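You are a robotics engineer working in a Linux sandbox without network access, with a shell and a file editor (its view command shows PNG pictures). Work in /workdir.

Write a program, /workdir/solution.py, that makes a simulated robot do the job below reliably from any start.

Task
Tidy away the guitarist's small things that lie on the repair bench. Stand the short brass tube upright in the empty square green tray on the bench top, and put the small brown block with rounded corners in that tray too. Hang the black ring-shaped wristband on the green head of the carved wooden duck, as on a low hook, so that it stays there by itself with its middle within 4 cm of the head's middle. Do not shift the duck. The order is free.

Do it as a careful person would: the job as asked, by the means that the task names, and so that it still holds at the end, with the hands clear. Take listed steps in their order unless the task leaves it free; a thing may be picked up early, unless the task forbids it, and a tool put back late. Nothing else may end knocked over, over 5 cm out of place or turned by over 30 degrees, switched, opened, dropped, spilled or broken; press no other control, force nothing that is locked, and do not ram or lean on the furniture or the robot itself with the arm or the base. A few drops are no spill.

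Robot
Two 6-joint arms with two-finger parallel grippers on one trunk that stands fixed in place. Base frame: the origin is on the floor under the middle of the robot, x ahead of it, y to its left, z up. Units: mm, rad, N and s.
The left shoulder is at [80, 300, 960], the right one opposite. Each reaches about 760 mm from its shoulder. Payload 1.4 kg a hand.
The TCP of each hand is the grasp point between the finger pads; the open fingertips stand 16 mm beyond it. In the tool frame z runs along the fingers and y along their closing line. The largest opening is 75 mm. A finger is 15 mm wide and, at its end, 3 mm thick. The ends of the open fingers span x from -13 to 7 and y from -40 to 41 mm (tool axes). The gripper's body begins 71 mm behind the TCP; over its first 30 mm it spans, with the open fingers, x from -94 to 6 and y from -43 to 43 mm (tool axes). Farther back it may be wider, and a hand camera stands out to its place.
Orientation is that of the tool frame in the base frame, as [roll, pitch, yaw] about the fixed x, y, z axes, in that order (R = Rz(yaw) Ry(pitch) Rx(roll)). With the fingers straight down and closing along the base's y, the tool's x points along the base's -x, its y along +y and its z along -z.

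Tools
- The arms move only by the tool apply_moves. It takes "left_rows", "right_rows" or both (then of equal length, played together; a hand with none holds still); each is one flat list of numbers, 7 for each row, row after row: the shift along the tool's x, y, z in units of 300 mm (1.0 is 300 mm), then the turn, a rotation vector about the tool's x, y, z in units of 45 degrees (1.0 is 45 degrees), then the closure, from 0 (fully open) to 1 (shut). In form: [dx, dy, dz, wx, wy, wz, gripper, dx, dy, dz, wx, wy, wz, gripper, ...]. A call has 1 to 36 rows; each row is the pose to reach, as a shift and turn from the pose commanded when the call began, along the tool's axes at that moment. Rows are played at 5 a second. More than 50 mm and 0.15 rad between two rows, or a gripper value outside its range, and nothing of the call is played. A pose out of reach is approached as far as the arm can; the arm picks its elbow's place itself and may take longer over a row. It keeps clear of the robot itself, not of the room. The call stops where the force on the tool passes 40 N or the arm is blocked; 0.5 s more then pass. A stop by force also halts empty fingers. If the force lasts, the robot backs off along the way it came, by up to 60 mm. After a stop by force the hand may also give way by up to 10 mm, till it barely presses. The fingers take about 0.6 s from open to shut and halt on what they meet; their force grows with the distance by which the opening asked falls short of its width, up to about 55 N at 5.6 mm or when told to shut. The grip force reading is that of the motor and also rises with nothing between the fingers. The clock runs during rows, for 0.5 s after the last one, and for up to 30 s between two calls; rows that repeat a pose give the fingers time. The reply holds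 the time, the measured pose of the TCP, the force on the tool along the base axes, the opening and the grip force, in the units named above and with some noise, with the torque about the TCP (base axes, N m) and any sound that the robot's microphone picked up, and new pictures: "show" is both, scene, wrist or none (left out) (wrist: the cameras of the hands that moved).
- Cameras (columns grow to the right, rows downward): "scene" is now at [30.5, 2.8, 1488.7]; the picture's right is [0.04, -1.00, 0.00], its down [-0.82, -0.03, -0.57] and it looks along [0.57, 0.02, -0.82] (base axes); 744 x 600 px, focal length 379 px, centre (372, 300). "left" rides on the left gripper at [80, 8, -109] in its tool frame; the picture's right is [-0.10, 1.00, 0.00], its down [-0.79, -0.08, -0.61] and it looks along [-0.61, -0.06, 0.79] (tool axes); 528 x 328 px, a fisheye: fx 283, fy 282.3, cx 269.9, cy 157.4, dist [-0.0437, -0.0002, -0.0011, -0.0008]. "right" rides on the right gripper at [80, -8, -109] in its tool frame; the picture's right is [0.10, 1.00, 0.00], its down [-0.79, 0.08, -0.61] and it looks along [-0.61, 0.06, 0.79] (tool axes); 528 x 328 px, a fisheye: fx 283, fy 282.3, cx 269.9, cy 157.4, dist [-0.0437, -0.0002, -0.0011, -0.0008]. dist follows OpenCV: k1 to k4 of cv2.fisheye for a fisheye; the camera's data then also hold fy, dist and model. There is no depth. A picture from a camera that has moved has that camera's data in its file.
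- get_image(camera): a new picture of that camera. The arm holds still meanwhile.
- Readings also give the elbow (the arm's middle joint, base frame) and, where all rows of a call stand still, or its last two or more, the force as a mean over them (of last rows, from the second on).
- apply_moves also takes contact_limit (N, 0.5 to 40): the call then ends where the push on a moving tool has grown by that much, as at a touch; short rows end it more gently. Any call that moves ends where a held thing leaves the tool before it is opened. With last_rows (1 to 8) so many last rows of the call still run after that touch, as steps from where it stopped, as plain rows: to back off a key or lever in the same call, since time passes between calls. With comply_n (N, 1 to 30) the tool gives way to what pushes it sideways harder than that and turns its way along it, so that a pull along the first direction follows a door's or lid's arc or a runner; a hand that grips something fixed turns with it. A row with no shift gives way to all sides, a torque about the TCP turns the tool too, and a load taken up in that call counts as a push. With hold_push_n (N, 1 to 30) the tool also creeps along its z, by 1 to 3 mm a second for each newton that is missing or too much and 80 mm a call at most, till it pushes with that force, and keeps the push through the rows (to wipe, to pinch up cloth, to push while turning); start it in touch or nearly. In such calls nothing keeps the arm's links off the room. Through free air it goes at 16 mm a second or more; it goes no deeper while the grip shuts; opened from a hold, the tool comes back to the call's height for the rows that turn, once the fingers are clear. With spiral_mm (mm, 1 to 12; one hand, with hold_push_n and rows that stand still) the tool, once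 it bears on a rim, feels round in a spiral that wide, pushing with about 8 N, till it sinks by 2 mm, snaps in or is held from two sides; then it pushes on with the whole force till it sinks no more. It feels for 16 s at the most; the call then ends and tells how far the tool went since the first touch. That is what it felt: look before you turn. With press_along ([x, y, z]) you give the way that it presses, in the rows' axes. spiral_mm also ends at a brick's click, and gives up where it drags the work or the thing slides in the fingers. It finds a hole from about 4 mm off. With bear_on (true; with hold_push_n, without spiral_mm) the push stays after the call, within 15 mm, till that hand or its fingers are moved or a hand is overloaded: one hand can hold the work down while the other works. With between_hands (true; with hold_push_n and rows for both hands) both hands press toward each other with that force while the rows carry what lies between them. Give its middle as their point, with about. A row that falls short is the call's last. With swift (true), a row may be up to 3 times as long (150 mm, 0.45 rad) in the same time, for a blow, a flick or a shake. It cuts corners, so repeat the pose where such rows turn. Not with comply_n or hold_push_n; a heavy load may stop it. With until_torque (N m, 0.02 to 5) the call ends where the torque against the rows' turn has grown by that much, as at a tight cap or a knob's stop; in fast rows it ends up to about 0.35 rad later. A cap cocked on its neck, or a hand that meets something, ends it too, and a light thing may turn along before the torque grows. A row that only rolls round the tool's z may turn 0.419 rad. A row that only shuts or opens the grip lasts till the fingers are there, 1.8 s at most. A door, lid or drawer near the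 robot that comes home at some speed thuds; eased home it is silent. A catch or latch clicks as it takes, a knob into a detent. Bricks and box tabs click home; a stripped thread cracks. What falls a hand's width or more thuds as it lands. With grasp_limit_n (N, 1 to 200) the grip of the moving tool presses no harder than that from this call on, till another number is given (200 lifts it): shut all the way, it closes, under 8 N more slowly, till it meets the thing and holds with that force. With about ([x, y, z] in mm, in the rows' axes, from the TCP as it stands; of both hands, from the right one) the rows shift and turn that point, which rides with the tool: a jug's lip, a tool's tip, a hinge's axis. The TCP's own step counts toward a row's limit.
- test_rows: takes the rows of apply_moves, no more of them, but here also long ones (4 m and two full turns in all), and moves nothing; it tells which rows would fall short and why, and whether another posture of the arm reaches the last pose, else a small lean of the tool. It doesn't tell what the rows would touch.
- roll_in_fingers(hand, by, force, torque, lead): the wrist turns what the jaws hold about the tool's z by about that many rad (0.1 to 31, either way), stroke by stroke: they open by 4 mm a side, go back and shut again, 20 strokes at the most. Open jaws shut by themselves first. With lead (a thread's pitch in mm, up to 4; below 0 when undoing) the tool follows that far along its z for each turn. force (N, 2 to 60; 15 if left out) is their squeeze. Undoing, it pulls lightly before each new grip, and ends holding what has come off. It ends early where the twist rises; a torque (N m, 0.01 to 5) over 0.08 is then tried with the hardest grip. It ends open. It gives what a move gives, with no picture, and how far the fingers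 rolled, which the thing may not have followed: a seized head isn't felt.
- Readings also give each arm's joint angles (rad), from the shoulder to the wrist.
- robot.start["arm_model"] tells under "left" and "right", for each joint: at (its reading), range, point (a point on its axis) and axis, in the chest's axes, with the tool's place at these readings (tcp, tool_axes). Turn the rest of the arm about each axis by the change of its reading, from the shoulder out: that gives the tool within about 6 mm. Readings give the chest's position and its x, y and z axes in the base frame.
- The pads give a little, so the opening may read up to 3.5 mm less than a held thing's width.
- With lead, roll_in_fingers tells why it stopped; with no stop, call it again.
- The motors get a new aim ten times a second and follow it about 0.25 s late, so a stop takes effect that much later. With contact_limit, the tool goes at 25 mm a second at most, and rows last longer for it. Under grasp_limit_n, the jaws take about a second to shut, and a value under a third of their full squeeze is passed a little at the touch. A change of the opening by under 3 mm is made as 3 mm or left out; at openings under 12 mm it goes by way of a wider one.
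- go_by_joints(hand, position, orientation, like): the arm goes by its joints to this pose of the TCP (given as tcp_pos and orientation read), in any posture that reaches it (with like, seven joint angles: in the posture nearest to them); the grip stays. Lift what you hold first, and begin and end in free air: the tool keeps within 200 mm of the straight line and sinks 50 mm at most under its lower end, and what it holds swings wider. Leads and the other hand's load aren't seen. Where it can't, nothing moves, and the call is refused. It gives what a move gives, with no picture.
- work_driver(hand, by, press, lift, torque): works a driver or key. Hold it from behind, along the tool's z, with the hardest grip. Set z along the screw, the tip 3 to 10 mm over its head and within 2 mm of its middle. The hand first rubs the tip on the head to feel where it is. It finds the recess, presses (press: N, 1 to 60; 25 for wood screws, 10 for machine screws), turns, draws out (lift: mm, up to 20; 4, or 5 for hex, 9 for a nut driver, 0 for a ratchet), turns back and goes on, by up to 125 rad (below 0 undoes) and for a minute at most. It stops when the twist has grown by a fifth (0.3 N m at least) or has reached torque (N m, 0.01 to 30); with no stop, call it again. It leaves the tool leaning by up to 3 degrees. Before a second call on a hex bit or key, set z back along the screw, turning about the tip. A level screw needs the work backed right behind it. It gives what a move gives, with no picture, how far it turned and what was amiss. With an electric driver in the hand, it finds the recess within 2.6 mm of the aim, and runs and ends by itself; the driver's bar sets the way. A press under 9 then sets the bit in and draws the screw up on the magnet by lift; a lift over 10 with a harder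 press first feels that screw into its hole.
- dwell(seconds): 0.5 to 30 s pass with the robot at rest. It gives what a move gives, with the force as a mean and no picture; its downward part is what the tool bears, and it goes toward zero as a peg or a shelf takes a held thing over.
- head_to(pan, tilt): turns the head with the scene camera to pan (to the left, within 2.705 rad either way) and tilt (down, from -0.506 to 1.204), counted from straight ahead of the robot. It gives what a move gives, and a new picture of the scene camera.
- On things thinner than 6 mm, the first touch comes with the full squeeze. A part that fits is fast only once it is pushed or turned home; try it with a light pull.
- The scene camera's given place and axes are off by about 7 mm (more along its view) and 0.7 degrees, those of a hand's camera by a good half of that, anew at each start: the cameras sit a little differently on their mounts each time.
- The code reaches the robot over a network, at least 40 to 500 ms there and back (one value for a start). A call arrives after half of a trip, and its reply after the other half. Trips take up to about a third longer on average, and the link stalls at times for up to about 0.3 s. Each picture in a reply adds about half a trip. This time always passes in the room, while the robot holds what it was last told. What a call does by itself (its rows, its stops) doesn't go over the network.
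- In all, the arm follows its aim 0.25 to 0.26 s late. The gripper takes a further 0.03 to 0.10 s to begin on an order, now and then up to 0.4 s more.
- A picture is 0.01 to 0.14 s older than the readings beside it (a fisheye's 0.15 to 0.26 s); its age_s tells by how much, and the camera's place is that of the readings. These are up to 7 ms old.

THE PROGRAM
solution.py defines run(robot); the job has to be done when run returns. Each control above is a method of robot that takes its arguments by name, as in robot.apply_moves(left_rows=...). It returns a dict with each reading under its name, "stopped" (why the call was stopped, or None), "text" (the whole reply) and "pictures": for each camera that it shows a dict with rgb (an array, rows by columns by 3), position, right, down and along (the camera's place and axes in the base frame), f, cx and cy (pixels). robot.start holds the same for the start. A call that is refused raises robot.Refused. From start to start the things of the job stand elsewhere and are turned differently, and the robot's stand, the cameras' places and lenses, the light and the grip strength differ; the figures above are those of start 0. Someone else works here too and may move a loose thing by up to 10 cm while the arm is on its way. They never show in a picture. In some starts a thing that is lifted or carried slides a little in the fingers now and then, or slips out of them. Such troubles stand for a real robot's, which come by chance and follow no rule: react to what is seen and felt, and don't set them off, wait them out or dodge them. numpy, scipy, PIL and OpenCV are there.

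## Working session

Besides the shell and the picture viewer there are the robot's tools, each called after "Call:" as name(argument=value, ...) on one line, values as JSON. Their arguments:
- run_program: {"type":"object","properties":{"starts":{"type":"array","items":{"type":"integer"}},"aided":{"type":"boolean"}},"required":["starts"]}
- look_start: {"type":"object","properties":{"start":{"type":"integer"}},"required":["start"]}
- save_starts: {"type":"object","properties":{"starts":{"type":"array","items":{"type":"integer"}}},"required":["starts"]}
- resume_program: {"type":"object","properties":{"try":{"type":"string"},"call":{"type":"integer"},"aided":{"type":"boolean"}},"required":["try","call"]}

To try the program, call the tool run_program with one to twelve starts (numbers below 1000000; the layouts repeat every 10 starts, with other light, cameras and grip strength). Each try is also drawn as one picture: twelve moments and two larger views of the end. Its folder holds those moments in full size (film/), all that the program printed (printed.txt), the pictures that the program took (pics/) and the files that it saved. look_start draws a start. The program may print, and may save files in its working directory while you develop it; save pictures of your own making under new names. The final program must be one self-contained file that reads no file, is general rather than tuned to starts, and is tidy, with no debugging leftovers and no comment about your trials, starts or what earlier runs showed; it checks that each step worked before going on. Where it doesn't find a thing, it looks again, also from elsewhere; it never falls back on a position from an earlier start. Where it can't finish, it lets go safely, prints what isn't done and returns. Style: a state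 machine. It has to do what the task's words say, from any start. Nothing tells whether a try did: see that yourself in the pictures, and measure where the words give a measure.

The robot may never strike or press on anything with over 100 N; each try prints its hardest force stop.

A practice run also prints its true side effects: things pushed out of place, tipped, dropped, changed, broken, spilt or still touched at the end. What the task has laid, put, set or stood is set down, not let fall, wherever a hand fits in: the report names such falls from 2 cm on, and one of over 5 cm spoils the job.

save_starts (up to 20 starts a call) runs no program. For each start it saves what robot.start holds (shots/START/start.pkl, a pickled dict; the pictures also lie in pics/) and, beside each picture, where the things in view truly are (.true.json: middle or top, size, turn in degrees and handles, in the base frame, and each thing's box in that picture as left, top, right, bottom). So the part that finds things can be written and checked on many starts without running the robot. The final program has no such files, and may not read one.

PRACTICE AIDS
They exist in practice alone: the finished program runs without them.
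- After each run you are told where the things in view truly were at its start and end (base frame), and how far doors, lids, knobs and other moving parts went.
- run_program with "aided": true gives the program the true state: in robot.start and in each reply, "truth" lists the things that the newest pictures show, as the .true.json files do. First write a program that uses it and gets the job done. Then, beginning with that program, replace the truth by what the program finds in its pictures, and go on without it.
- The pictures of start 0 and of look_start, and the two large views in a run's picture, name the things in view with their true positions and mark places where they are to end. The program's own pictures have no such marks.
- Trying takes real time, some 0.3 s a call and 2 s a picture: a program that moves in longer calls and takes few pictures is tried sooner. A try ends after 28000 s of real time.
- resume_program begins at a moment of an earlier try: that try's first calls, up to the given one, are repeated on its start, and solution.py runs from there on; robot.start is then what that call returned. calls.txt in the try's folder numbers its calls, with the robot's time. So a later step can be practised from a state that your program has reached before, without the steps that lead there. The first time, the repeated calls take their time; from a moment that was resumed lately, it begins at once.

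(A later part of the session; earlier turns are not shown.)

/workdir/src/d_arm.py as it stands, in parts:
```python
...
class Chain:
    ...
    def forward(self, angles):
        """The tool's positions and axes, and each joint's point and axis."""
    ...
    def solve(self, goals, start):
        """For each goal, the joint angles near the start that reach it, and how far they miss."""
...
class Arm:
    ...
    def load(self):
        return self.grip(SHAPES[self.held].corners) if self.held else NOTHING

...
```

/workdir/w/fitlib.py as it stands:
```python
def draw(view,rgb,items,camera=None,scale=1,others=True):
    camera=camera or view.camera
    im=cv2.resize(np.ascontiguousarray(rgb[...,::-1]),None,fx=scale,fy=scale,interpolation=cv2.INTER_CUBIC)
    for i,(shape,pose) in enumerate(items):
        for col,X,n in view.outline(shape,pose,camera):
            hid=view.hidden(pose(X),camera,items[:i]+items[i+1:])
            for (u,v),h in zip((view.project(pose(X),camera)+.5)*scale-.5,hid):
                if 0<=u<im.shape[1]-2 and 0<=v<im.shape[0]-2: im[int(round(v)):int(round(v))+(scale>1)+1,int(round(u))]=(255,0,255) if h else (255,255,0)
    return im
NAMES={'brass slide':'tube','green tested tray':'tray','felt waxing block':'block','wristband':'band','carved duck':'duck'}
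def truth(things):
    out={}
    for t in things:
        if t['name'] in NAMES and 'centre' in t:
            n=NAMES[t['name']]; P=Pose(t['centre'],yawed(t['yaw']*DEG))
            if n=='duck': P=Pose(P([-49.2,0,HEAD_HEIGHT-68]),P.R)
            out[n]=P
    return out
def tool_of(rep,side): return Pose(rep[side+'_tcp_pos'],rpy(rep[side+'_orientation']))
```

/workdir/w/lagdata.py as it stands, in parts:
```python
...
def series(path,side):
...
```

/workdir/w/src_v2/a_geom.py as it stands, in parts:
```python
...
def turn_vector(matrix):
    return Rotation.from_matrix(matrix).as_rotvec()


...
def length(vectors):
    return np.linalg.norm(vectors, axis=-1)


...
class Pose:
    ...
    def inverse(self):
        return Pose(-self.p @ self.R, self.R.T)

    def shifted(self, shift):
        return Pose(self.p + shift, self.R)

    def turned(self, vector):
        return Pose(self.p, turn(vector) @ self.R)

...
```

```bash
cd /workdir && cat src/g_job.py && cat w/log.py w/mk.sh w/x5.py w/b4.py w/lagdata.py
```

```text
# ---------------------------------------------------------------- the job

GRIP_FORCE = 30
HEAD_POSES = ((0.0, 0.9), (0.3, 0.8), (-0.3, 0.8))
SWINGS = (25, 0, 45)
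SCENE_SPREAD = spread_of(5, 0.5)
MOST_EFFORT = 150
UNDONE = {"block": "the block is not in the tray", "tube": "the tube does not stand in the tray",
          "band": "the wristband does not hang on the duck's head"}


class Job:
    """The state machine. Each state is a method that returns the next one. States and setbacks
    count as effort; after too much of it, a held thing is put down and the job ends."""

    def __init__(self, robot):
        self.robot = robot
        self.arms = [Arm(robot, "right"), Arm(robot, "left")]
        self.bench = Bench()
        self.planner = Planner(self.bench, self.arms)
        self.arm, self.name, self.plan = self.arms[0], None, None
        self.trail, self.surveyed, self.effort = [], False, 0

    def run(self):
        state = self.survey
        while state and self.effort < MOST_EFFORT + 45:
            self.effort += 1
            try:
                state = state()
            except (Trouble, self.robot.Refused) as trouble:
                print(f"{state.__name__}: {trouble}")
                self.effort += 5
                state = self.recover if self.effort < MOST_EFFORT + 25 else self.abandon
        undone = [text for name, text in UNDONE.items() if not self.bench.done(name)]
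        print("Not done: " + "; ".join(undone) if undone else "Done.")

    # ---- states

    def survey(self):
        """Looks over the bench with the head, and with the hands for what that does not show."""
        if self.arm.held and self.scan(HEAD_POSES[:1]):
            return self.carry
        for arm in self.arms:
            self.park(arm)
        self.scan(HEAD_POSES)
        for arm, swing in [(arm, swing) for swing in SWINGS for arm in self.arms]:
            if self.bench.lost and not arm.held:
                self.overlook(arm, swing)
                self.park(arm)
        self.surveyed = not self.arm.held
        return self.carry if self.arm.held else self.choose

    def choose(self):
        """Decides on the next thing and the hand for it; a detour by the bench is the last resort."""
        names = [name for name, destination in DESTINATION.items() if self.effort < MOST_EFFORT
                 and not self.bench.done(name) and not self.bench.lost & {name, destination}]
        if not self.surveyed and (self.bench.lost or not names):
            return self.survey
        for direct in (True, False):
            options = []
            for name in names:
                risk, arm, pick = self.planner.transfer(name, direct)
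                options += [(risk + 0.15 * len(options), name, arm, pick)] if pick else []
                if risk < 0.9:
                    break
            if options:
                _, self.name, self.arm, self.plan = min(options, key=lambda each: each[0])
                return self.approach
        return None if self.surveyed else self.survey

    def approach(self):
        self.surveyed = False
        for arm in self.arms:
            if arm is not self.arm:
                self.park(arm)
        if self.arm.mount is None:
            if not any(self.overlook(self.arm, swing) for swing in SWINGS):
                raise Trouble(f"the {self.arm.side} hand's camera does not show the things")
            return self.choose
        self.arm.set_opening(self.plan.opening)
        return self.grasp if self.follow(self.plan) else self.choose

    def grasp(self):
        arm, width = self.arm, self.plan.width
        arm.set_opening(0, grasp_limit_n=GRIP_FORCE)
        if not max(1.5, width - 6) < arm.opening < width + 6:
            raise Trouble(f"the fingers closed to {arm.opening:.0f} mm on the {self.name}")
        arm.grip = arm.tool.inverse() @ self.bench.poses.pop(self.name)
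        arm.grip.p[1] = np.sign(arm.grip.p[1]) * BAND_MIDDLE if self.name == "band" else 0
        arm.held, arm.held_width, self.trail = self.name, arm.opening, []
        return self.lift

    def lift(self):
        self.arm.go(self.arm.tool.shifted(30 * UP), 6)
        self.look()
        return self.carry

    def carry(self):
        """Takes the held thing to its destination or, failing that, to a free place."""
        arm = self.arm
        direct = self.effort < MOST_EFFORT and DESTINATION[arm.held] not in self.bench.lost
        load = arm, arm.held, arm.grip, arm.held_width
        plans = (direct and self.planner.places(*load, True)) or self.planner.places(*load, False)
        if not plans:
            raise Trouble(f"there is no place for the {arm.held}")
        self.plan = plans[0]
        return self.release if self.follow(self.plan) else self.carry

    def release(self):
        arm, name = self.arm, self.arm.held
        pose = arm.tool @ arm.grip
        if self.plan.anchor != "duck":
            pose.R = levelled(pose.R, nearest_axis(np.eye(3), pose.R[2]))
            pose.p[2] += self.bench.ground(pose.p) - pose(SHAPES[name].corners)[:, 2].min()
        self.bench.poses[name], arm.held = pose, None
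        arm.set_opening(self.plan.opening)
        self.withdraw()
        self.look(name)
        return self.choose

    def recover(self):
        """Takes the hand back into free air, and looks at the bench anew."""
        arm = self.arm
        if self.plan:
            self.planner.failures.append(self.plan.stations[-1])
        arm.note(self.robot.dwell(seconds=1))
        if arm.slipped:
            self.bench.lost.add(arm.held)
            arm.held = None
        if not arm.held and arm.closure == 1:
            arm.set_opening(arm.opening + 14)
        self.withdraw()
        return self.survey

    def abandon(self):
        """The last resort: lowers a held thing till it rests on something, lets go and rises."""
        arm = self.arm
        if arm.held:
            arm.settle(arm.tool.shifted((BENCH - arm.tool(arm.load)[:, 2].min()) * UP), 1.5)
            arm.held = None
            arm.set_opening(arm.opening + 14)
        arm.go(arm.tool.shifted(80 * UP), 7)

    # ---- looking

    def scene_view(self, picture):
        view = View(picture, camera_pose(picture))
        view.screens += [(solid, view.camera.inverse()) for arm in self.arms for solid in arm.bulk()]
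        return view

    def scan(self, head_poses):
        """Turns the head till it has shown where everything is, and tells whether it has."""
        for pan, tilt in head_poses:
            view = self.scene_view(self.robot.head_to(pan=pan, tilt=tilt)["pictures"]["scene"])
            if self.bench.front is None:
                self.bench.find_front(view)
            self.bench.explore(view, SCENE_SPREAD, set(SHAPES) - {self.arm.held})
            if not self.bench.lost:
                return True
        return False

    def overlook(self, arm, swing):
        """Looks over the bench from above, and searches for lost things. The fingertips show how
        the camera sits, and the things how the hand stands. Tells whether enough of them show."""
        heading = -arm.outward * swing * DEG
        position = (arm.chain.points[0] + 370 * yawed(heading)[:, 0]) * [1, 1, 0] + (BENCH + 205) * UP
        arm.set_opening(OPEN)
        self.travel(arm, Pose(position, hand_axes(heading, 28 * DEG)))
        picture, mount = arm.pictures("wrist")[arm.side], arm.mount
        view = View(picture, arm.tool @ mount if mount else camera_pose(picture))
        if mount is None:
            view.camera, _ = view.fit(view.camera, [(OPEN_TIPS, arm.tool, np.zeros(6))], spread_of(6, 0.3))
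            mount = arm.tool.inverse() @ view.camera
        view.add_fingers(arm.tool, arm.opening)
        view.aim(self.bench.placed(self.bench.lost))
        view.camera, matches = self.bench.match(view, spread_of(10, 2), {})
        if sum(match.quality > SEEN for match in matches.values()) < (1 if arm.mount else 2):
            return False
        self.bench.explore(view, spread_of(5, 1), set(self.bench.lost))
        arm.mount = mount
        arm.sight(view.camera)
        return True

    def look(self, wanted=None):
        """Measures the held thing, the things on the bench and the hand's true pose, and checks
        with the head that nothing has been moved. Tells whether the wanted thing shows."""
        arm, lost = self.arm, set(self.bench.lost)
        pictures = arm.pictures("both")
        view = View(pictures[arm.side], arm.tool @ arm.mount)
        view.add_fingers(arm.tool, arm.opening)
        if arm.held:
            self.measure_grip(view)
        shown = self.bench.track(view, arm.doubt(), {wanted: 5})
        if shown:
            arm.sight(view.camera)
        self.bench.check(self.scene_view(pictures["scene"]), SCENE_SPREAD, dict.fromkeys(SHAPES, 4))
        if self.bench.lost - lost:
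            raise Trouble(f"the {min(self.bench.lost - lost)} is not where it was")
        return wanted is None or wanted in shown

    def measure_grip(self, view):
        """Follows a tube or band that slides and turns between the pads."""
        arm, shape = self.arm, SHAPES[self.arm.held]
        others = [(each, arm.tool.inverse() @ pose) for each, pose in self.bench.placed(self.bench.lost)]

        def fitted(grip):
            return view.fit(arm.mount, [(shape, grip, np.array([3, 1, 3, 0.03, 0.1, 0.03]))], others=others)[1][0]

        if arm.held != "block" and view.trace(shape, arm.grip, arm.mount, others, 2)[1].visible > 0.55:
            best = fitted(arm.grip)
            for x, z, angle in grid([-6, 6], [-6, 6], [-0.4, 0, 0.4]) if best.quality < SURE else ():
                match = fitted(Pose([x, 0, z], turn([0, angle, 0])) @ arm.grip)
                if match.quality > best.quality + 0.1 and match.visible > 0.45:
                    best = match
            if best.quality > SURE - 0.1:
                arm.grip = best.pose
        view.screens += [(solid, arm.mount.inverse() @ arm.grip) for solid in shape.solids]

    # ---- moving

    def fly_over(self, arm, goal):
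        up, over = self.planner.route(arm, goal)
        arm.go(up, 7)
        arm.move(over)

    def travel(self, arm, goal):
        self.fly_over(arm, goal)
        arm.go(goal, 7)

    def park(self, arm):
        """Takes a hand out of the head's view; with a load it stays over the bench."""
        x, y, height = (self.bench.front + 50, 450, 110) if arm.held else (300, 400, 190)
        goal = Pose([x, arm.outward * y, BENCH + height], hand_axes(arm.outward * 22 * DEG, 20 * DEG))
        if arm.tool.gap(goal)[0] > 30:
            self.travel(arm, goal)

    def follow(self, plan):
        """Goes through the stations with a look at each. They follow small changes of the anchor
        and the grip; after a large one the hand withdraws, and the answer is False."""
        def frames():
            return self.bench.poses.get(plan.anchor, ORIGIN), arm.grip if arm.held else ORIGIN

        def goal(station):
            (anchor_then, grip_then), (anchor_now, grip_now) = planned, frames()
            return anchor_now @ anchor_then.inverse() @ station @ grip_then @ grip_now.inverse()

        arm, first, last = self.arm, plan.stations[0], plan.stations[-1]
        planned = frames()
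        self.fly_over(arm, first)
        if arm.tool.p[2] > first.p[2] + 30:
            self.look(plan.anchor)
        for station in plan.stations[:-1] if arm.held else plan.stations:
            for _ in range(3):
                arm.go(goal(station), 7 if station is first else 1.5)
                if not self.look(plan.anchor) and station is first:
                    self.bench.lost.add(plan.anchor)
                    raise Trouble(f"the hand's camera does not show the {plan.anchor}")
                distance, angle = station.gap(goal(station))
                if distance > 12 or angle > 8 * DEG:
                    self.withdraw()
                    return False
                if station is first or arm.tool.gap(goal(station))[0] < 3.5:
                    break
            self.trail.append(arm.tool)
        if arm.held:
            arm.settle(goal(last).shifted(-UP), 1.5)
        return True

    def withdraw(self):
        """Goes back the way that the hand came."""
        trail, self.trail = self.trail, []
        for pose in trail[::-1]:
            if pose.p[2] > self.arm.tool.p[2] + 20:
                self.arm.go(pose, 4.5)


def run(robot):
    Job(robot).run()
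# development logging wrapper
import pickle,time,traceback
np.set_printoptions(precision=1,suppress=True,linewidth=200)
LIMIT=globals().get('LIMIT',700)
LOG=open('log.txt','w'); CALLS=open('moves.txt','w'); SNAP=[]; LAST={'t':0,'truth':[],'n':0}
def say(*a): print(f"{LAST['t']:5.0f}",*a,file=LOG,flush=True)
class Spy:
    def __init__(s,r): s._r=r; s.start=r.start; s.Refused=r.Refused; s.n=0
    def __getattr__(s,k):
        f=getattr(s._r,k)
        def g(**kw):
            rep=f(**kw); s.n+=1; LAST['t']=rep.get('time_s',0); LAST['n']=s.n; LAST['rep']=rep
            if rep.get('pictures'): LAST['truth']=rep.get('truth',[])
            if rep.get('stopped'): say('STOP',f'c{s.n}',rep['stopped'])
            for side in ('left','right'):
                if side+'_rows' in kw:
                    r=np.reshape(kw[side+'_rows'],(-1,7)); R=Rotation.from_euler('xyz',rep[side+'_orientation']).as_matrix()
                    print(s.n,f"{LAST['t']:.0f}",side[0],len(r),'cmd',R@r[-1,:3]*300,'at',rep[side+'_tcp_pos'],'F',rep[side+'_ft_force'],'w',rep[side+'_grip_width'],file=CALLS,flush=True)
            for l in rep['text'].split('\n'):
                if 'sound' in l or 'heard' in l: say('SOUND',f'c{s.n}',l)
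            return rep
        return g
def flat(p): return None if p is None else (p.p.copy(),p.R.copy())
def tru(n):
    for t in LAST['truth']:
        if NAMES.get(t['name'])==n and 'centre' in t: return t
_vi=View.__init__; _match=Bench.match; _mg=Job.measure_grip; _search=Bench.search; DEPTH=[0]
def vi(s,picture,camera): _vi(s,picture,camera); s.pic=picture
def match(s,*a):
    r=_match(s,*a); LAST['m']=r[1]; LAST['cam']=r[0]
    for n,m in r[1].items():
        if m.visible>.5 and m.quality<GONE: say(f'    gone {n} {m.quality:.2f}/{m.visible:.1f}')
    return r
def search(s,view,name):
    m=_search(s,view,name); say(f'    search {name} {m.quality:.2f}/{m.visible:.1f}','' if m.pose is None else f'{m.pose.p} up{m.pose.R[2]}'); return m
def spy(name):
    f=getattr(Bench,name)
    def g(s,view,spread,wanted):
        if DEPTH[0]: return f(s,view,spread,wanted)
        j=LAST['job']; a=LAST.get('arm',j.arm); c0=view.camera; t0=time.process_time(); scene=view.fisheye is None
        SNAP.append(dict(kind=name,pic=view.pic,camera=flat(c0),spread=spread,wanted=list(wanted),poses={n:flat(p) for n,p in s.poses.items()},lost=set(s.lost),opening=a.opening,mount=flat(a.mount),tool=flat(a.tool),held=a.held,grip=flat(a.grip),truth=LAST['truth'],call=LAST['n'],
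            screens=[(so.normals,so.offsets,flat(p)) for so,p in view.screens] if scene else []))
        DEPTH[0]=1
        try: r=f(s,view,spread,wanted)
        finally: DEPTH[0]=0
        T=truth(LAST['truth']); c1=LAST['cam']; SNAP[-1].update(after={n:flat(p) for n,p in s.poses.items()},camera_after=flat(c1))
        w=[n for n in wanted if n in s.poses][:1] if len(wanted)==1 else []
        say(f"  {'watch' if name=='check' else 'scene' if scene else 'look'}#{len(SNAP)-1} c{LAST['n']}",'' if scene else f'd{c1.p-c0.p} {length(turn_vector(c1.R@c0.R.T))/DEG:.1f}',
            ' '.join(f"{n}:{m.quality:.2f}/{m.visible:.1f}" for n,m in LAST['m'].items() if m.visible>.15),'LOST '+','.join(s.lost) if s.lost else '',
            *[f'{n}@{s.poses[n].p}'+(f' e{s.poses[n].p-T[n].p}' if n in T else '') for n in w],f'{time.process_time()-t0:.1f}s'); return r
    setattr(Bench,name,g)
for _n in ('check','track','explore'): spy(_n)
def mg(s,view):
    arm=s.arm; g=arm.grip; _mg(s,view); sc=view.screens; view.screens=sc[:3]
    m=view.trace(SHAPES[arm.held],arm.grip,arm.mount,[(e,arm.tool.inverse()@p) for e,p in s.bench.placed()],2)[1]; W=arm.tool@arm.grip; t=tru(arm.held); view.screens=sc
    say('    grip',arm.grip.p,'SAME' if g is arm.grip else f'd{arm.grip.p-g.p} {turn_vector(arm.grip.R@g.R.T)/DEG}',f'q{m.quality:.2f}/{m.visible:.1f} w{arm.opening} at',W.p,f'tilt{np.arccos(min(1,abs(W.R[2,2])))/DEG:.0f}',(t['centre'],t['tilt']) if t else '')
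_ov=Job.overlook
def ov(s,arm,swing):
    LAST['arm']=arm
    try: r=_ov(s,arm,swing)
    finally: del LAST['arm']
    say('  overlook',arm.side,swing,r,'slack',arm.slack.p,turn_vector(arm.slack.R)/DEG,'mount',arm.mount and arm.mount.p); return r
View.__init__=vi; Bench.match=match; Bench.search=search; Job.measure_grip=mg; Job.overlook=ov
def wrap(name):
    f=getattr(Job,name)
    def g(s):
        if LAST['t']>LIMIT: say('CUT'); return None
        t0=time.process_time(); say(name.upper(),f"c{LAST.get('n')}")
        try: r=f(s)
        except Exception as e: say('  TROUBLE',repr(e)); raise
        p=s.plan
        if name in('choose','carry') and p and r and r.__name__!='survey':
            t=p.stations[-1]; say(f'  plan {s.name} {s.arm.side} {p.anchor} risk {p.risk:.2f} open {p.opening:.0f} at',t.p,f'lean {np.arctan2(t.R[:,2]@ahead(t),-t.R[2,2])/DEG:.0f} head {np.arctan2(*ahead(t)[1::-1])/DEG:.0f} {time.process_time()-t0:.1f}s', 'err' if name=='carry' else '', s.arm.tool.p-t.p if name=='carry' else '')
        return r
    g.__name__=name; setattr(Job,name,g)
for _n in ('survey','choose','approach','grasp','lift','carry','release','recover','abandon'): wrap(_n)
def run(robot):
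    job=Job(Spy(robot)); LAST['job']=job
    try: job.run()
    except Exception: say(traceback.format_exc()); raise
    finally:
        say('END',f'effort {job.effort}',{n:bool(job.bench.done(n)) for n in DESTINATION},[(n,tru(n)['centre'],tru(n)['tilt']) for n in SHAPES if tru(n)]); pickle.dump(SNAP,open('snap.pkl','wb'))
#!/bin/bash
cd /workdir; cat src/[a-z]_*.py w/fitlib.py "$@" > solution.py
import pickle
REC=[]; OUT=[]
class Rec:
    def __init__(s,r): s._r=r; s.start=r.start; s.Refused=r.Refused
    def apply_moves(s,**kw):
        rep=s._r.apply_moves(**kw); REC.append((TAG[0],kw,{k:v for k,v in rep.items() if k not in('pictures','text','truth')})); return rep
TAG=['go']
def run(robot):
    job=Job(Rec(robot)); rng=np.random.default_rng(1)
    def go(arm,goal,tag,pace,tol):
        errs=[]
        for k in range(4):
            arm.move(goal,pace); errs.append((arm.tool.p-goal.p,arm.tool.gap(goal)[1]/DEG))
            if arm.tool.gap(goal)[0]<tol: break
        OUT.append((tag,pace,errs))
    try:
      for arm in job.arms:
        arm.move(arm.tool.shifted(100*UP))
        for k in range(12):
            r,lean=((560,40),(420,32),(610,48))[k%3]; h=arm.outward*rng.uniform(15,25)*DEG; TAG[0]=f'{r}'; pace=(5,8,14,8)[k//3]
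            goal=Pose((arm.chain.points[0]+r*yawed(h)[:,0])*[1,1,0]+900*UP,hand_axes(h+rng.normal(0,.3),lean*DEG))
            go(arm,goal.shifted(75*UP),'over',25,7)
            goal=goal.shifted(rng.normal(0,3,3)).turned(rng.normal(0,.02,3))
            go(arm,goal.shifted(12*UP),'down63',pace,1.5)
            goal=goal.shifted(rng.normal(0,2.5,3)*[1,1,.4]).turned(rng.normal(0,.005,3))
            if k%2: go(arm,goal.shifted(12*UP),'fix',pace,1.5)
            go(arm,goal,'down12',pace,1.5)
            go(arm,goal.shifted(30*UP),'up30',2*pace,4)
            go(arm,goal.shifted(75*UP),'up75',25,7)
        TAG[0]='go'; arm.move(Pose([330,arm.outward*400,1000],hand_axes(0,.4)))
    finally: pickle.dump(({k:v for k,v in robot.start.items() if k not in('pictures','truth')},REC),open('calls.pkl','wb')); pickle.dump(OUT,open('out.pkl','wb'))
import pickle,glob,sys,numpy as np
np.set_printoptions(precision=1,suppress=True,linewidth=170)
O=sum((pickle.load(open(f,'rb')) for f in glob.glob(f'/workdir/runs/{sys.argv[1]}_*/out.pkl')),[])
for k in sorted({o[:2] for o in O}):
    X=[o[2] for o in O if o[:2]==k]; e=np.array([x[0][0] for x in X]); n=np.linalg.norm(e,axis=1); f=[np.linalg.norm(x[-1][0]) for x in X]
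    print(f'{str(k):16}',len(X),'first',np.percentile(n,[50,90,100]),'lat',np.linalg.norm(e[:,:2],axis=1).max().round(1),'z',e[:,2].mean().round(1),e[:,2].min().round(1),'ang',np.max([x[0][1] for x in X]).round(1),'iters',np.bincount([len(x) for x in X],minlength=5)[1:],'final max',np.max(f).round(1))
exec(open('/workdir/w/dev.py').read())
def ik(ch,goal,q):
    q=np.array(q,float)[None]
    for _ in range(12):
        p,R,pts,ax=ch.forward(q); miss=np.c_[(goal.p-p)/200,turn_vector(goal.R@R.transpose(0,2,1))]
        J=np.concatenate([np.cross(ax,p[:,None]-pts)/200,ax],2)
        q=q+np.linalg.solve(J@J.transpose(0,2,1)+1e-6*np.eye(6),J@miss[...,None])[...,0]
    return q[0]
def series(path,side):
    start,REC=pickle.load(open(path,'rb')); ch=Chain(start,side); o=1 if side=='left' else -1
    M=tool_of(start,side); C=M; q=ik(ch,M,ch.zero); out=[]
    for tag,kw,rep in REC:
        if side+'_rows' not in kw: continue
        r=np.reshape(kw[side+'_rows'],(-1,7)); C=C@Pose(r[-1,:3]*300,turn(r[-1,3:6]*45*DEG)); M=tool_of(rep,side)
        if rep['stopped']: C=M
        q=ik(ch,M,np.array(rep[side+'_joint angles'])[ch.moving]); hold=sum(np.allclose(x[:6],r[-1,:6]) for x in r)
        out.append(dict(tag=tag,C=C,M=M,q=q,c=ik(ch,C,q),n=len(r)-hold+1,hold=hold-1,F=rep[side+'_ft_force']))
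    return ch,out
```

```bash
cd /workdir && ls runs | tail -8 && python3 w/b4.py 017 && cat w/b2.py w/b3.py w/dev.py
```

```text
014_start31
014_start33
015_start30
015_start32
016_start30
016_start32
017_start34
017_start35
('down12', 5)    12 first [2.1 4.6 5.6] lat 2.4 z -1.7 -5.1 ang 1.0 iters [3 3 3 3] final max 1.5
('down12', 8)    24 first [1.9 3.2 4. ] lat 2.2 z -0.3 -3.2 ang 0.6 iters [ 6  2  6 10] final max 5.8
('down12', 14)   12 first [2.1 4.1 5.3] lat 2.7 z -1.6 -4.7 ang 1.0 iters [3 0 2 7] final max 6.7
('down63', 5)    12 first [ 1.6  3.4 11.3] lat 2.5 z -1.8 -11.1 ang 1.1 iters [5 1 2 4] final max 3.8
('down63', 8)    24 first [2.1 4.1 7.7] lat 5.0 z -1.4 -5.9 ang 1.2 iters [6 3 6 9] final max 4.0
('down63', 14)   12 first [2.3 4.  6.1] lat 3.0 z -2.1 -5.3 ang 1.1 iters [2 2 1 7] final max 4.5
('fix', 5)       4 first [1.7 2.3 2.4] lat 2.0 z -1.2 -1.7 ang 0.6 iters [1 2 1 0] final max 1.2
('fix', 8)       16 first [1.8 4.  5.8] lat 2.8 z -1.1 -5.6 ang 0.8 iters [6 2 4 4] final max 3.3
('fix', 14)      4 first [1.6 2.4 2.6] lat 1.8 z -0.7 -2.6 ang 0.2 iters [2 0 1 1] final max 3.0
('over', 25)     48 first [2.  3.5 8.4] lat 3.4 z -0.3 -8.1 ang 1.0 iters [47  1  0  0] final max 5.4
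('up30', 10)     12 first [2.  3.5 4.5] lat 1.8 z -1.3 -4.3 ang 0.4 iters [11  1  0  0] final max 3.5
('up30', 16)     24 first [2.2 4.8 5.7] lat 2.3 z -1.0 -5.6 ang 0.7 iters [20  2  2  0] final max 3.9
('up30', 28)     12 first [1.5 5.1 5.8] lat 2.3 z -0.6 -5.3 ang 0.7 iters [10  0  2  0] final max 2.4
('up75', 25)     48 first [1.9 3.  4.5] lat 2.9 z 0.8 -2.9 ang 0.7 iters [48  0  0  0] final max 4.5
exec(open('/workdir/w/lagdata.py').read())
from PIL import Image,ImageDraw
W,H=250,200; im=Image.new('RGB',(W*6,H*6),'white'); dr=ImageDraw.Draw(im); r=0
for st,side in ((30,'right'),(32,'left')):
  ch,S=series(f'/workdir/runs/016_start{st}/calls.pkl',side)
  for tag in ('420','560','610'):
    I=[i for i,s in enumerate(S) if s['tag']==tag]; lag=np.array([S[i]['c']-S[i]['q'] for i in I])*1e3; dq=np.array([S[i]['q']-S[i-1]['q'] for i in I])*1e3
    print(st,side,tag,'mid',(lag.max(0)+lag.min(0))/2,'range',np.ptp(lag,axis=0),'q',S[I[0]]['q'],'cart',np.mean([S[i]['C'].p-S[i]['M'].p for i in I],0))
    for j in range(6):
        ox,oy=j*W+W/2,r*H+H/2; dr.rectangle([j*W,r*H,j*W+W,r*H+H],outline='grey'); dr.line([ox,r*H,ox,r*H+H],fill='#ccc')
        m=(lag[:,j].max()+lag[:,j].min())/2
        for g in (-20,-10,0,10,20): dr.line([j*W,oy-4*g,j*W+W,oy-4*g],fill='#ddd')
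        for k,i in enumerate(I):
            x,y=ox+np.clip(2*dq[k,j],-120,120),oy-4*(lag[k,j]-m); dr.ellipse([x-2,y-2,x+2,y+2],fill={1:'red',2:'red',3:'green',6:'blue'}.get(S[i]['n'],'orange'))
    r+=1
im.save('/workdir/w/sheet.png')
exec(open('/workdir/w/lagdata.py').read())
from scipy.optimize import least_squares
ALL=[]
def resid(d,ch,q0,c,q1):
    pred=np.clip(q0,c-d/1e3,c+d/1e3); p,R,_,_=ch.forward(pred); p1,R1,_,_=ch.forward(q1)
    return p-p1,turn_vector(R@R1.transpose(0,2,1))
for st in (30,32):
 for side in ('right','left'):
  ch,S=series(f'/workdir/runs/016_start{st}/calls.pkl',side)
  for tag in ('420','560','610'):
    I=[i for i,s in enumerate(S) if s['tag']==tag and length(s['C'].p-S[i-1]['C'].p)>0]
    q0,c,q1,c0=(np.array([S[i+k][key] for i in I]) for k,key in ((-1,'q'),(0,'c'),(0,'q'),(-1,'c')))
    f=lambda d:np.concatenate([x.ravel()*w for x,w in zip(resid(d,ch,q0,c,q1),(1,200))])
    d=least_squares(f,[3.5,15,8,8,5,5],loss='soft_l1').x
    e,a=resid(d,ch,q0,c,q1); e0,_=resid(np.zeros(6),ch,q0,q0+c-c0,q1); eg,_=resid(np.array([3,14.5,8,7,5,4.5]),ch,q0,c,q1)
    print(st,side[0],tag,'d',d,'err',np.percentile(length(e),[50,90,100]),'generic',np.percentile(length(eg),[50,90,100]),'rel',np.percentile(length(e0),[50,90,100]),'ang',np.percentile(length(a)/DEG,[50,100]),'xyz',e.std(0))
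    ALL+=[(length(x),S[i]['n'],S[i]['hold'],length(S[i]['M'].p-S[i-1]['M'].p)) for x,i in zip(e,I)]
A=np.array(ALL)
for n in (1,3,6):
  for h in (1,3):
    print(n,h,[np.percentile(A[(A[:,1]==n)&(A[:,2]==h)&(A[:,3]>lo)&(A[:,3]<=hi),0],[50,90]) for lo,hi in ((0,4),(4,12),(12,99))])
import pickle,json,sys,time,glob
for _f in sorted(glob.glob('/workdir/src/[a-z]_*.py'))+['/workdir/w/fitlib.py']: exec(compile(open(_f).read(),_f,'exec'))
np.set_printoptions(precision=1,suppress=True,linewidth=170)
def rpy(o): return Rotation.from_euler('xyz',o).as_matrix()
```

```bash
cd /workdir && cat > w/b5.py <<'E'
exec(open('/workdir/w/lagdata.py').read())
ch,S=series(f'/workdir/runs/017_start34/calls.pkl',sys.argv[1])
for i in range(int(sys.argv[2]),int(sys.argv[3])):
    s,p=S[i],S[i-1]
    print(s['tag'],s['n'],s['hold'],'dM',s['M'].p-p['M'].p,'dc',(s['c']-p['c'])*1e3,'dq',(s['q']-p['q'])*1e3,'lag',(s['c']-s['q'])*1e3)
E
python3 w/b5.py left 30 75
```

```text
560 1 1 dM [ 1.3 -0.1 -0.2] dc [ -0.7 -27.    4.7  -7.4  -2.5   5. ] dq [ -1.   -0.9   6.4 -13.5  -3.7  12.5] lag [ -4.3 -17.6  10.   -6.9  -5.9   1.9]
560 1 1 dM [-0.8  0.   2.2] dc [  2.9  -4.1 -18.3  18.4  11.5 -14. ] dq [  0.3  -2.3  -6.6  12.3   0.4 -10.1] lag [ -1.8 -19.5  -1.6  -0.7   5.3  -1.9]
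560 1 1 dM [-0.5  0.7  1.1] dc [ -1.4  -7.2  24.9 -19.4   2.5   1.1] dq [ -0.2 -10.5  17.7 -17.2   4.7   0.5] lag [ -3.  -16.2   5.5  -2.9   3.1  -1.4]
560 1 1 dM [-0.1 -1.1 -2.9] dc [ -0.   33.  -14.   11.   -9.8  -3.5] dq [ 1.1  5.5 -0.7  1.8 -2.5 -1.6] lag [-4.2 11.2 -7.8  6.3 -4.2 -3.3]
560 1 1 dM [-1.2 -0.1  1.6] dc [ -1.2 -25.   -0.8   0.8   3.7   9. ] dq [-0.9 -1.8 -5.8 12.5  0.1  3.2] lag [ -4.5 -12.   -2.8  -5.4  -0.6   2.4]
560 2 1 dM [  0.1   1.5 -12.5] dc [ -0.3  34.1  47.7 -53.8   2.3  -9. ] dq [ -2.4   7.1  41.1 -54.   -1.1  -4.1] lag [-2.4 15.   3.8 -5.2  2.8 -2.5]
560 2 1 dM [-0.2 -2.5 25.5] dc [   7.5  -45.9 -102.4  118.3    3.     9. ] dq [  4.9 -12.2 -86.9 109.8   3.3   1.5] lag [  0.3 -18.7 -11.7   3.3   2.5   5. ]
560 1 1 dM [3.2 2.6 7.7] dc [ -6.   -5.2  -4.7 -11.   -9.    0.5] dq [ -3.4  -9.1  -3.  -13.8  -4.2   0.3] lag [ -2.4 -14.8 -13.4   6.2  -2.3   5.3]
560 2 1 dM [ 0.1 -1.1 43.4] dc [   6.    32.5 -180.9  190.5    9.     0.3] dq [   2.5    9.  -191.6  191.5    2.1    0.6] lag [ 1.2  8.7 -2.7  5.2  4.6  4.9]
420 6 1 dM [-121.1  -80.6    1.6] dc [  97.7 -489.6  632.5  -12.6   72.1   13.4] dq [  95.1 -471.   619.7   -9.1   68.3    9.4] lag [ 3.8 -9.9 10.1  1.7  8.4  9. ]
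420 9 1 dM [ -6.    0.6 -71.9] dc [ -17.4   70.3  213.7 -254.   -21.2    7.5] dq [  -9.3   51.4  216.8 -241.2   -5.2   15.2] lag [ -4.3   9.    7.  -11.1  -7.6   1.2]
420 1 1 dM [2.8 0.6 3.1] dc [ -1.3 -27.  -17.1  -5.6  -3.1 -13.5] dq [ -0.8  -5.2  -0.2 -10.9  -5.5  -7. ] lag [ -4.8 -12.7 -10.   -5.8  -5.2  -5.2]
420 2 1 dM [ -1.6  -3.4 -10.8] dc [ 19.8  13.5  65.  -54.8  19.9  23.5] dq [  8.3   1.3  45.4 -51.9   6.8  10.9] lag [ 6.8 -0.4  9.6 -8.6  7.9  7.4]
420 2 1 dM [ 0.1 -1.9 29.9] dc [  3.8 -47.4 -95.  126.7   3.4   2.9] dq [  5.6 -35.8 -78.6 113.9   3.3   2.2] lag [  5.  -12.1  -6.8   4.1   8.    8. ]
420 2 1 dM [-0.5  2.6 45. ] dc [  -9.8  -27.4 -147.1  174.6    0.1    0.6] dq [  -5.3  -28.4 -145.2  171.2    2.5   -0.1] lag [  0.5 -11.1  -8.7   7.4   5.5   8.7]
610 8 1 dM [188.   55.7   2.8] dc [ -47.7  677.2 -878.3  -19.9 -205.2 -151.8] dq [ -41.8  657.  -887.3  -15.4 -196.1 -134.2] lag [-5.3  9.1  0.3  2.8 -3.6 -8.8]
610 8 1 dM [ -1.7   0.9 -66.1] dc [  -8.1   40.2  169.8 -162.3  -25.5   -4.4] dq [  -6.5   36.5  171.6 -157.2  -18.1   -9. ] lag [ -6.8  12.9  -1.5  -2.3 -11.   -4.1]
610 1 1 dM [-0.3  0.2  1.2] dc [ -1.5  -7.1 -14.   11.   -6.5  13.3] dq [ -4.4   2.1  -7.9   7.6 -14.1   3.2] lag [-3.9  3.6 -7.6  1.2 -3.4  6. ]
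610 1 1 dM [ 2.9 -1.2  2.4] dc [  9.8 -19.9  -0.6 -11.   15.5   1.5] dq [ 5.7 -0.1 -4.4 -7.1  9.6  4.4] lag [  0.2 -16.1  -3.9  -2.7   2.5   3. ]
610 1 1 dM [-3.1  1.  -1.8] dc [ -6.   -2.6  14.6  11.   -9.  -10.5] dq [-3.9 -1.7  4.5  9.2 -3.4 -4.5] lag [ -2.  -17.    6.3  -1.   -3.1  -2.9]
610 1 1 dM [-1.5  0.3  0.4] dc [ -5.  -20.2  37.1 -29.4  -2.9  -4.8] dq [-1.8 -8.1 13.5 -5.5 -2.5 -3.3] lag [ -5.2 -29.1  29.8 -24.8  -3.5  -4.4]
610 1 1 dM [-1.9  1.3  3. ] dc [ -2.2 -12.1  14.  -11.    9.    1.3] dq [ -3.  -22.1  34.2 -24.    0.3  -0.2] lag [ -4.4 -19.1   9.6 -11.8   5.2  -2.8]
610 1 1 dM [-0.2 -1.7 -2.3] dc [  8.2  42.6 -28.   22.    0.7   3.9] dq [ 3.2  1.8  3.2 -0.4  2.6  1. ] lag [  0.6  21.7 -21.6  10.6   3.2   0.1]
610 1 1 dM [ 2.9  2.4 -2.7] dc [ -6.    8.2 -14.    5.1  -9.7  -5.2] dq [ -2.1  20.1 -25.7   5.6  -0.1  -0.1] lag [-3.3  9.8 -9.9 10.1 -6.3 -5. ]
610 2 1 dM [ -2.3  -1.2 -11.4] dc [ -0.3 -29.9  66.1 -59.5  -1.8  -0.5] dq [ -0.4  -2.5  47.5 -39.1  -4.4  -3.3] lag [ -3.1 -17.6   8.7 -10.3  -3.8  -2.3]
610 1 1 dM [1.  0.4 1. ] dc [ 1.3 -4.1  1.7 -4.8 10.8  9.5] dq [ 0.8 -2.8  4.8 -9.8  4.1  4.1] lag [ -2.6 -18.8   5.7  -5.2   3.    3.1]
610 2 1 dM [-0.3  0.1 33.4] dc [  -1.    -9.2 -120.5  128.5   -9.    -9. ] dq [  -0.6  -12.  -109.8  120.2   -1.4   -1.4] lag [ -3.  -15.9  -5.    3.1  -4.7  -4.5]
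610 2 1 dM [ 1.1  0.  43.7] dc [  -0.    68.9 -246.7  210.1   -0.2   -0. ] dq [   0.5   35.  -235.6  195.3   -0.5    0.4] lag [ -3.5  18.  -16.1  17.9  -4.4  -4.9]
560 2 1 dM [-44.4 -21.8  -2.9] dc [  56.3 -233.4  330.5  -37.   165.2   89. ] dq [  49.4 -190.9  290.3   -7.5  155.2   77.5] lag [  3.4 -24.4  24.1 -11.6   5.6   6.6]
560 5 1 dM [  0.7  -1.9 -67.3] dc [   5.    47.6  235.9 -253.     4.3   -5.1] dq [   5.4   11.4  245.1 -250.5    5.7   -0.7] lag [  3.   11.7  14.9 -14.1   4.2   2.1]
560 1 1 dM [3.3 1.6 4.2] dc [ -4.4 -19.5 -28.   -2.5 -10.1   2.4] dq [-2.1 -0.3 -8.7 -6.7 -3.5  0.9] lag [ 0.7 -7.5 -4.4 -9.8 -2.4  3.6]
560 1 1 dM [-1.9 -0.8 -1.2] dc [ 4.  -7.5 14.  19.6  9.  -7.6] dq [ 3.1 -0.3  0.4  9.5  8.5 -2.3] lag [  1.7 -14.6   9.3   0.2  -1.8  -1.6]
560 1 1 dM [  0.2   1.  -13.4] dc [-12.8  32.   48.2 -59.  -21.3  -9. ] dq [ -7.1  12.   34.4 -46.2 -20.3  -7. ] lag [ -4.1   5.4  23.1 -12.6  -2.8  -3.6]
560 1 1 dM [-2.1  1.3 -2.4] dc [ -1.1 -27.   11.7  -7.1   9.    9. ] dq [-2.3 -2.7 12.6 -6.6  4.1  2.3] lag [ -2.8 -18.8  22.2 -13.1   2.1   3.1]
560 1 1 dM [-1.2 -3.6 -0.4] dc [ 7.1 -5.3  0.  -0.5 -9.  -9. ] dq [ 3.1 -5.2  9.4 -0.2 -8.6 -2.1] lag [  1.1 -18.9  12.9 -13.3   1.7  -3.8]
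560 1 1 dM [5.7 4.  8. ] dc [ -6.   -0.1 -28.   -0.3   9.    7.6] dq [ -3.   -2.  -15.6 -11.1   3.3   2.6] lag [ -1.9 -17.1   0.5  -2.5   7.4   1.3]
560 1 1 dM [-3.1 -1.7 26. ] dc [  6.  -15.9 -89.7 126.4   2.9  -7.6] dq [  3.3 -15.1 -86.9 119.4   5.8  -4.3] lag [  0.8 -17.9  -2.4   4.5   4.5  -2. ]
560 2 1 dM [ 0.   0.4 43.5] dc [  -6.    33.7 -184.   180.9  -11.9    9. ] dq [  -2.2    7.8 -187.1  182.1   -4.     4. ] lag [-3.   8.   0.6  3.2 -3.4  2.9]
420 6 1 dM [-138.3  -28.4    6.7] dc [  19.6 -523.1  675.2  -53.3  172.5  193.3] dq [  12.  -502.1  662.1  -48.8  163.1  188.9] lag [  4.6 -13.   13.8  -1.3   5.9   7.4]
420 5 1 dM [  0.   -4.4 -72.1] dc [  16.9   45.3  266.1 -337.2   38.    71.4] dq [  16.8   26.7  271.2 -328.7   34.2   65.8] lag [ 4.8  5.6  8.6 -9.8  9.7 13. ]
420 1 1 dM [1.9 1.4 2.5] dc [  0.2 -27.  -20.8  -4.3   3.8   5.6] dq [-1.8 -3.4 -1.2 -7.4  2.2  6.4] lag [  6.7 -18.  -10.9  -6.7  11.2  12.1]
420 1 1 dM [2.2 0.  7.6] dc [ 2.  -4.5 -3.9 15.3  1.6 -9. ] dq [  3.1 -12.5  -9.3   6.1   4.5   0.3] lag [ 5.6 -9.9 -5.6  2.5  8.3  2.8]
420 1 1 dM [-1.1  1.4 -6.1] dc [ -9.7  31.5  17.9 -11.  -15.7  -8.5] dq [ -5.2   9.8  10.3 -13.3  -5.1  -6.5] lag [ 1.  11.7  2.1  4.8 -2.4  0.8]
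420 1 1 dM [-2.  -3.1 -0.4] dc [  8.9 -41.5  18.2 -12.1  10.4  15.5] dq [  4.8 -10.9  16.4  -7.6  -0.1   9.5] lag [  5.2 -18.9   4.    0.3   8.2   6.7]
420 1 1 dM [ 0.6 -0.9  5.8] dc [  2.2  -5.4 -14.   11.    3.7   2.2] dq [  3.2 -12.2  -5.3   8.6   3.1   4.7] lag [  4.3 -12.1  -4.7   2.8   8.7   4.3]
```

```bash
cd /workdir && cat > w/b6.py <<'E'
exec(open('/workdir/w/lagdata.py').read())
from scipy.optimize import least_squares
for run,sts in (('016',(30,32)),('017',(34,35))):
 for st in sts:
  for side in ('right','left'):
    ch,S=series(f'/workdir/runs/{run}_start{st}/calls.pkl',side)
    start=pickle.load(open(f'/workdir/runs/{run}_start{st}/calls.pkl','rb'))[0]; M0=tool_of(start,side)
    I=[i for i,s in enumerate(S) if i and s['tag']!='go' and length(s['C'].p-S[i-1]['C'].p)>0]
    q0,q1=(np.array([S[i+k]['q'] for i in I]) for k in (-1,0)); Cs=[S[i]['C'] for i in I]; c0=np.array([S[i]['c'] for i in I])
    p1,R1,_,_=ch.forward(q1)
    def cmd(x):
        T=M0.shifted(x[:3]).turned(x[3:6]/1e3)@M0.inverse(); G=[T@c for c in Cs]; q=c0.copy(); P=np.array([g.p for g in G]); RR=np.array([g.R for g in G])
        for _ in range(3):
            p,R,pts,ax=ch.forward(q); miss=np.c_[(P-p)/200,turn_vector(RR@R.transpose(0,2,1))]
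            J=np.concatenate([np.cross(ax,p[:,None]-pts)/200,ax],2); q=q+np.linalg.solve(J@J.transpose(0,2,1)+1e-6*np.eye(6),J@miss[...,None])[...,0]
        return q
    def res(x):
        c=cmd(x); d=x[6:12]/1e3; pred=np.clip(q0,c-d,c+d); p,R,_,_=ch.forward(pred); return p-p1,turn_vector(R@R1.transpose(0,2,1))
    f=lambda x:np.concatenate([y.ravel()*w for y,w in zip(res(x),(1,200))])
    x0=np.r_[np.zeros(6),3,13.5,7,5.5,4.5,4.5]; x=least_squares(f,x0,loss='soft_l1',diff_step=None).x
    print(st,side[0],'M0',M0.p,'off',x[:6],'C0',M0.p+x[:3],'d',x[6:],'err',np.percentile(length(res(x)[0]),[50,90,100]),'was',np.percentile(length(res(x0)[0]),[50,90,100]))
E
python3 w/b6.py
```

```text
30 r M0 [ 399.1 -300.7  884.7] off [-0.3  0.3  0.2  1.5  3.   0.3] C0 [ 398.8 -300.4  884.9] d [ 3.4 14.4  7.   7.   4.8  5.1] err [1.3 3.  8.5] was [1.5 3.5 9.8]
30 l M0 [397.5 299.4 885.9] off [ 0.2 -0.1 -0.8 -1.3  2.7 -0.6] C0 [397.7 299.3 885.1] d [ 3.3 13.7  7.9  5.9  5.3  4.4] err [1.6 3.6 6.4] was [2.  3.9 8.1]
32 r M0 [ 397.  -300.4  883.7] off [-0.6  0.2 -0.8  0.6  3.7 -0.7] C0 [ 396.4 -300.2  882.9] d [ 3.  14.   8.1  6.6  5.5  4.5] err [1.3 2.6 6.6] was [1.6 3.3 5.7]
32 l M0 [398.  301.  884.4] off [-0.8 -0.1 -0.9 -1.3  3.7 -0.1] C0 [397.2 300.9 883.5] d [ 3.8 14.8  6.7  5.1  5.3  4.9] err [1.4 2.8 4.5] was [1.8 3.3 6.4]
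34 r M0 [ 397.4 -299.4  884.4] off [-0.6 -0.1 -0.6  1.4  2.7  0.9] C0 [ 396.8 -299.5  883.8] d [ 2.  13.9  6.7  3.7  3.2  3.4] err [ 1.7  3.2 15.4] was [ 2.   4.2 15.2]
34 l M0 [398.3 303.3 885.2] off [-0.3  0.1 -0.6 -1.6  3.1 -2. ] C0 [398.  303.4 884.6] d [ 2.4 14.5  5.4  4.   4.1  4.1] err [ 1.7  3.5 12.5] was [ 2.2  4.  12.8]
35 r M0 [ 397.1 -299.6  884. ] off [-0.5  0.1 -0.5  0.7  2.  -0.6] C0 [ 396.6 -299.5  883.5] d [ 1.9 13.1  6.9  4.4  3.1  3.3] err [ 1.4  3.2 12.8] was [ 1.9  3.8 12. ]
35 l M0 [397.5 297.1 884.6] off [-0.4 -0.2 -0.3  0.   3.1 -1. ] C0 [397.1 296.9 884.3] d [ 2.2 14.7  6.   3.   3.7  3.2] err [ 1.5  3.4 12.7] was [ 1.7  4.  12.8]
```

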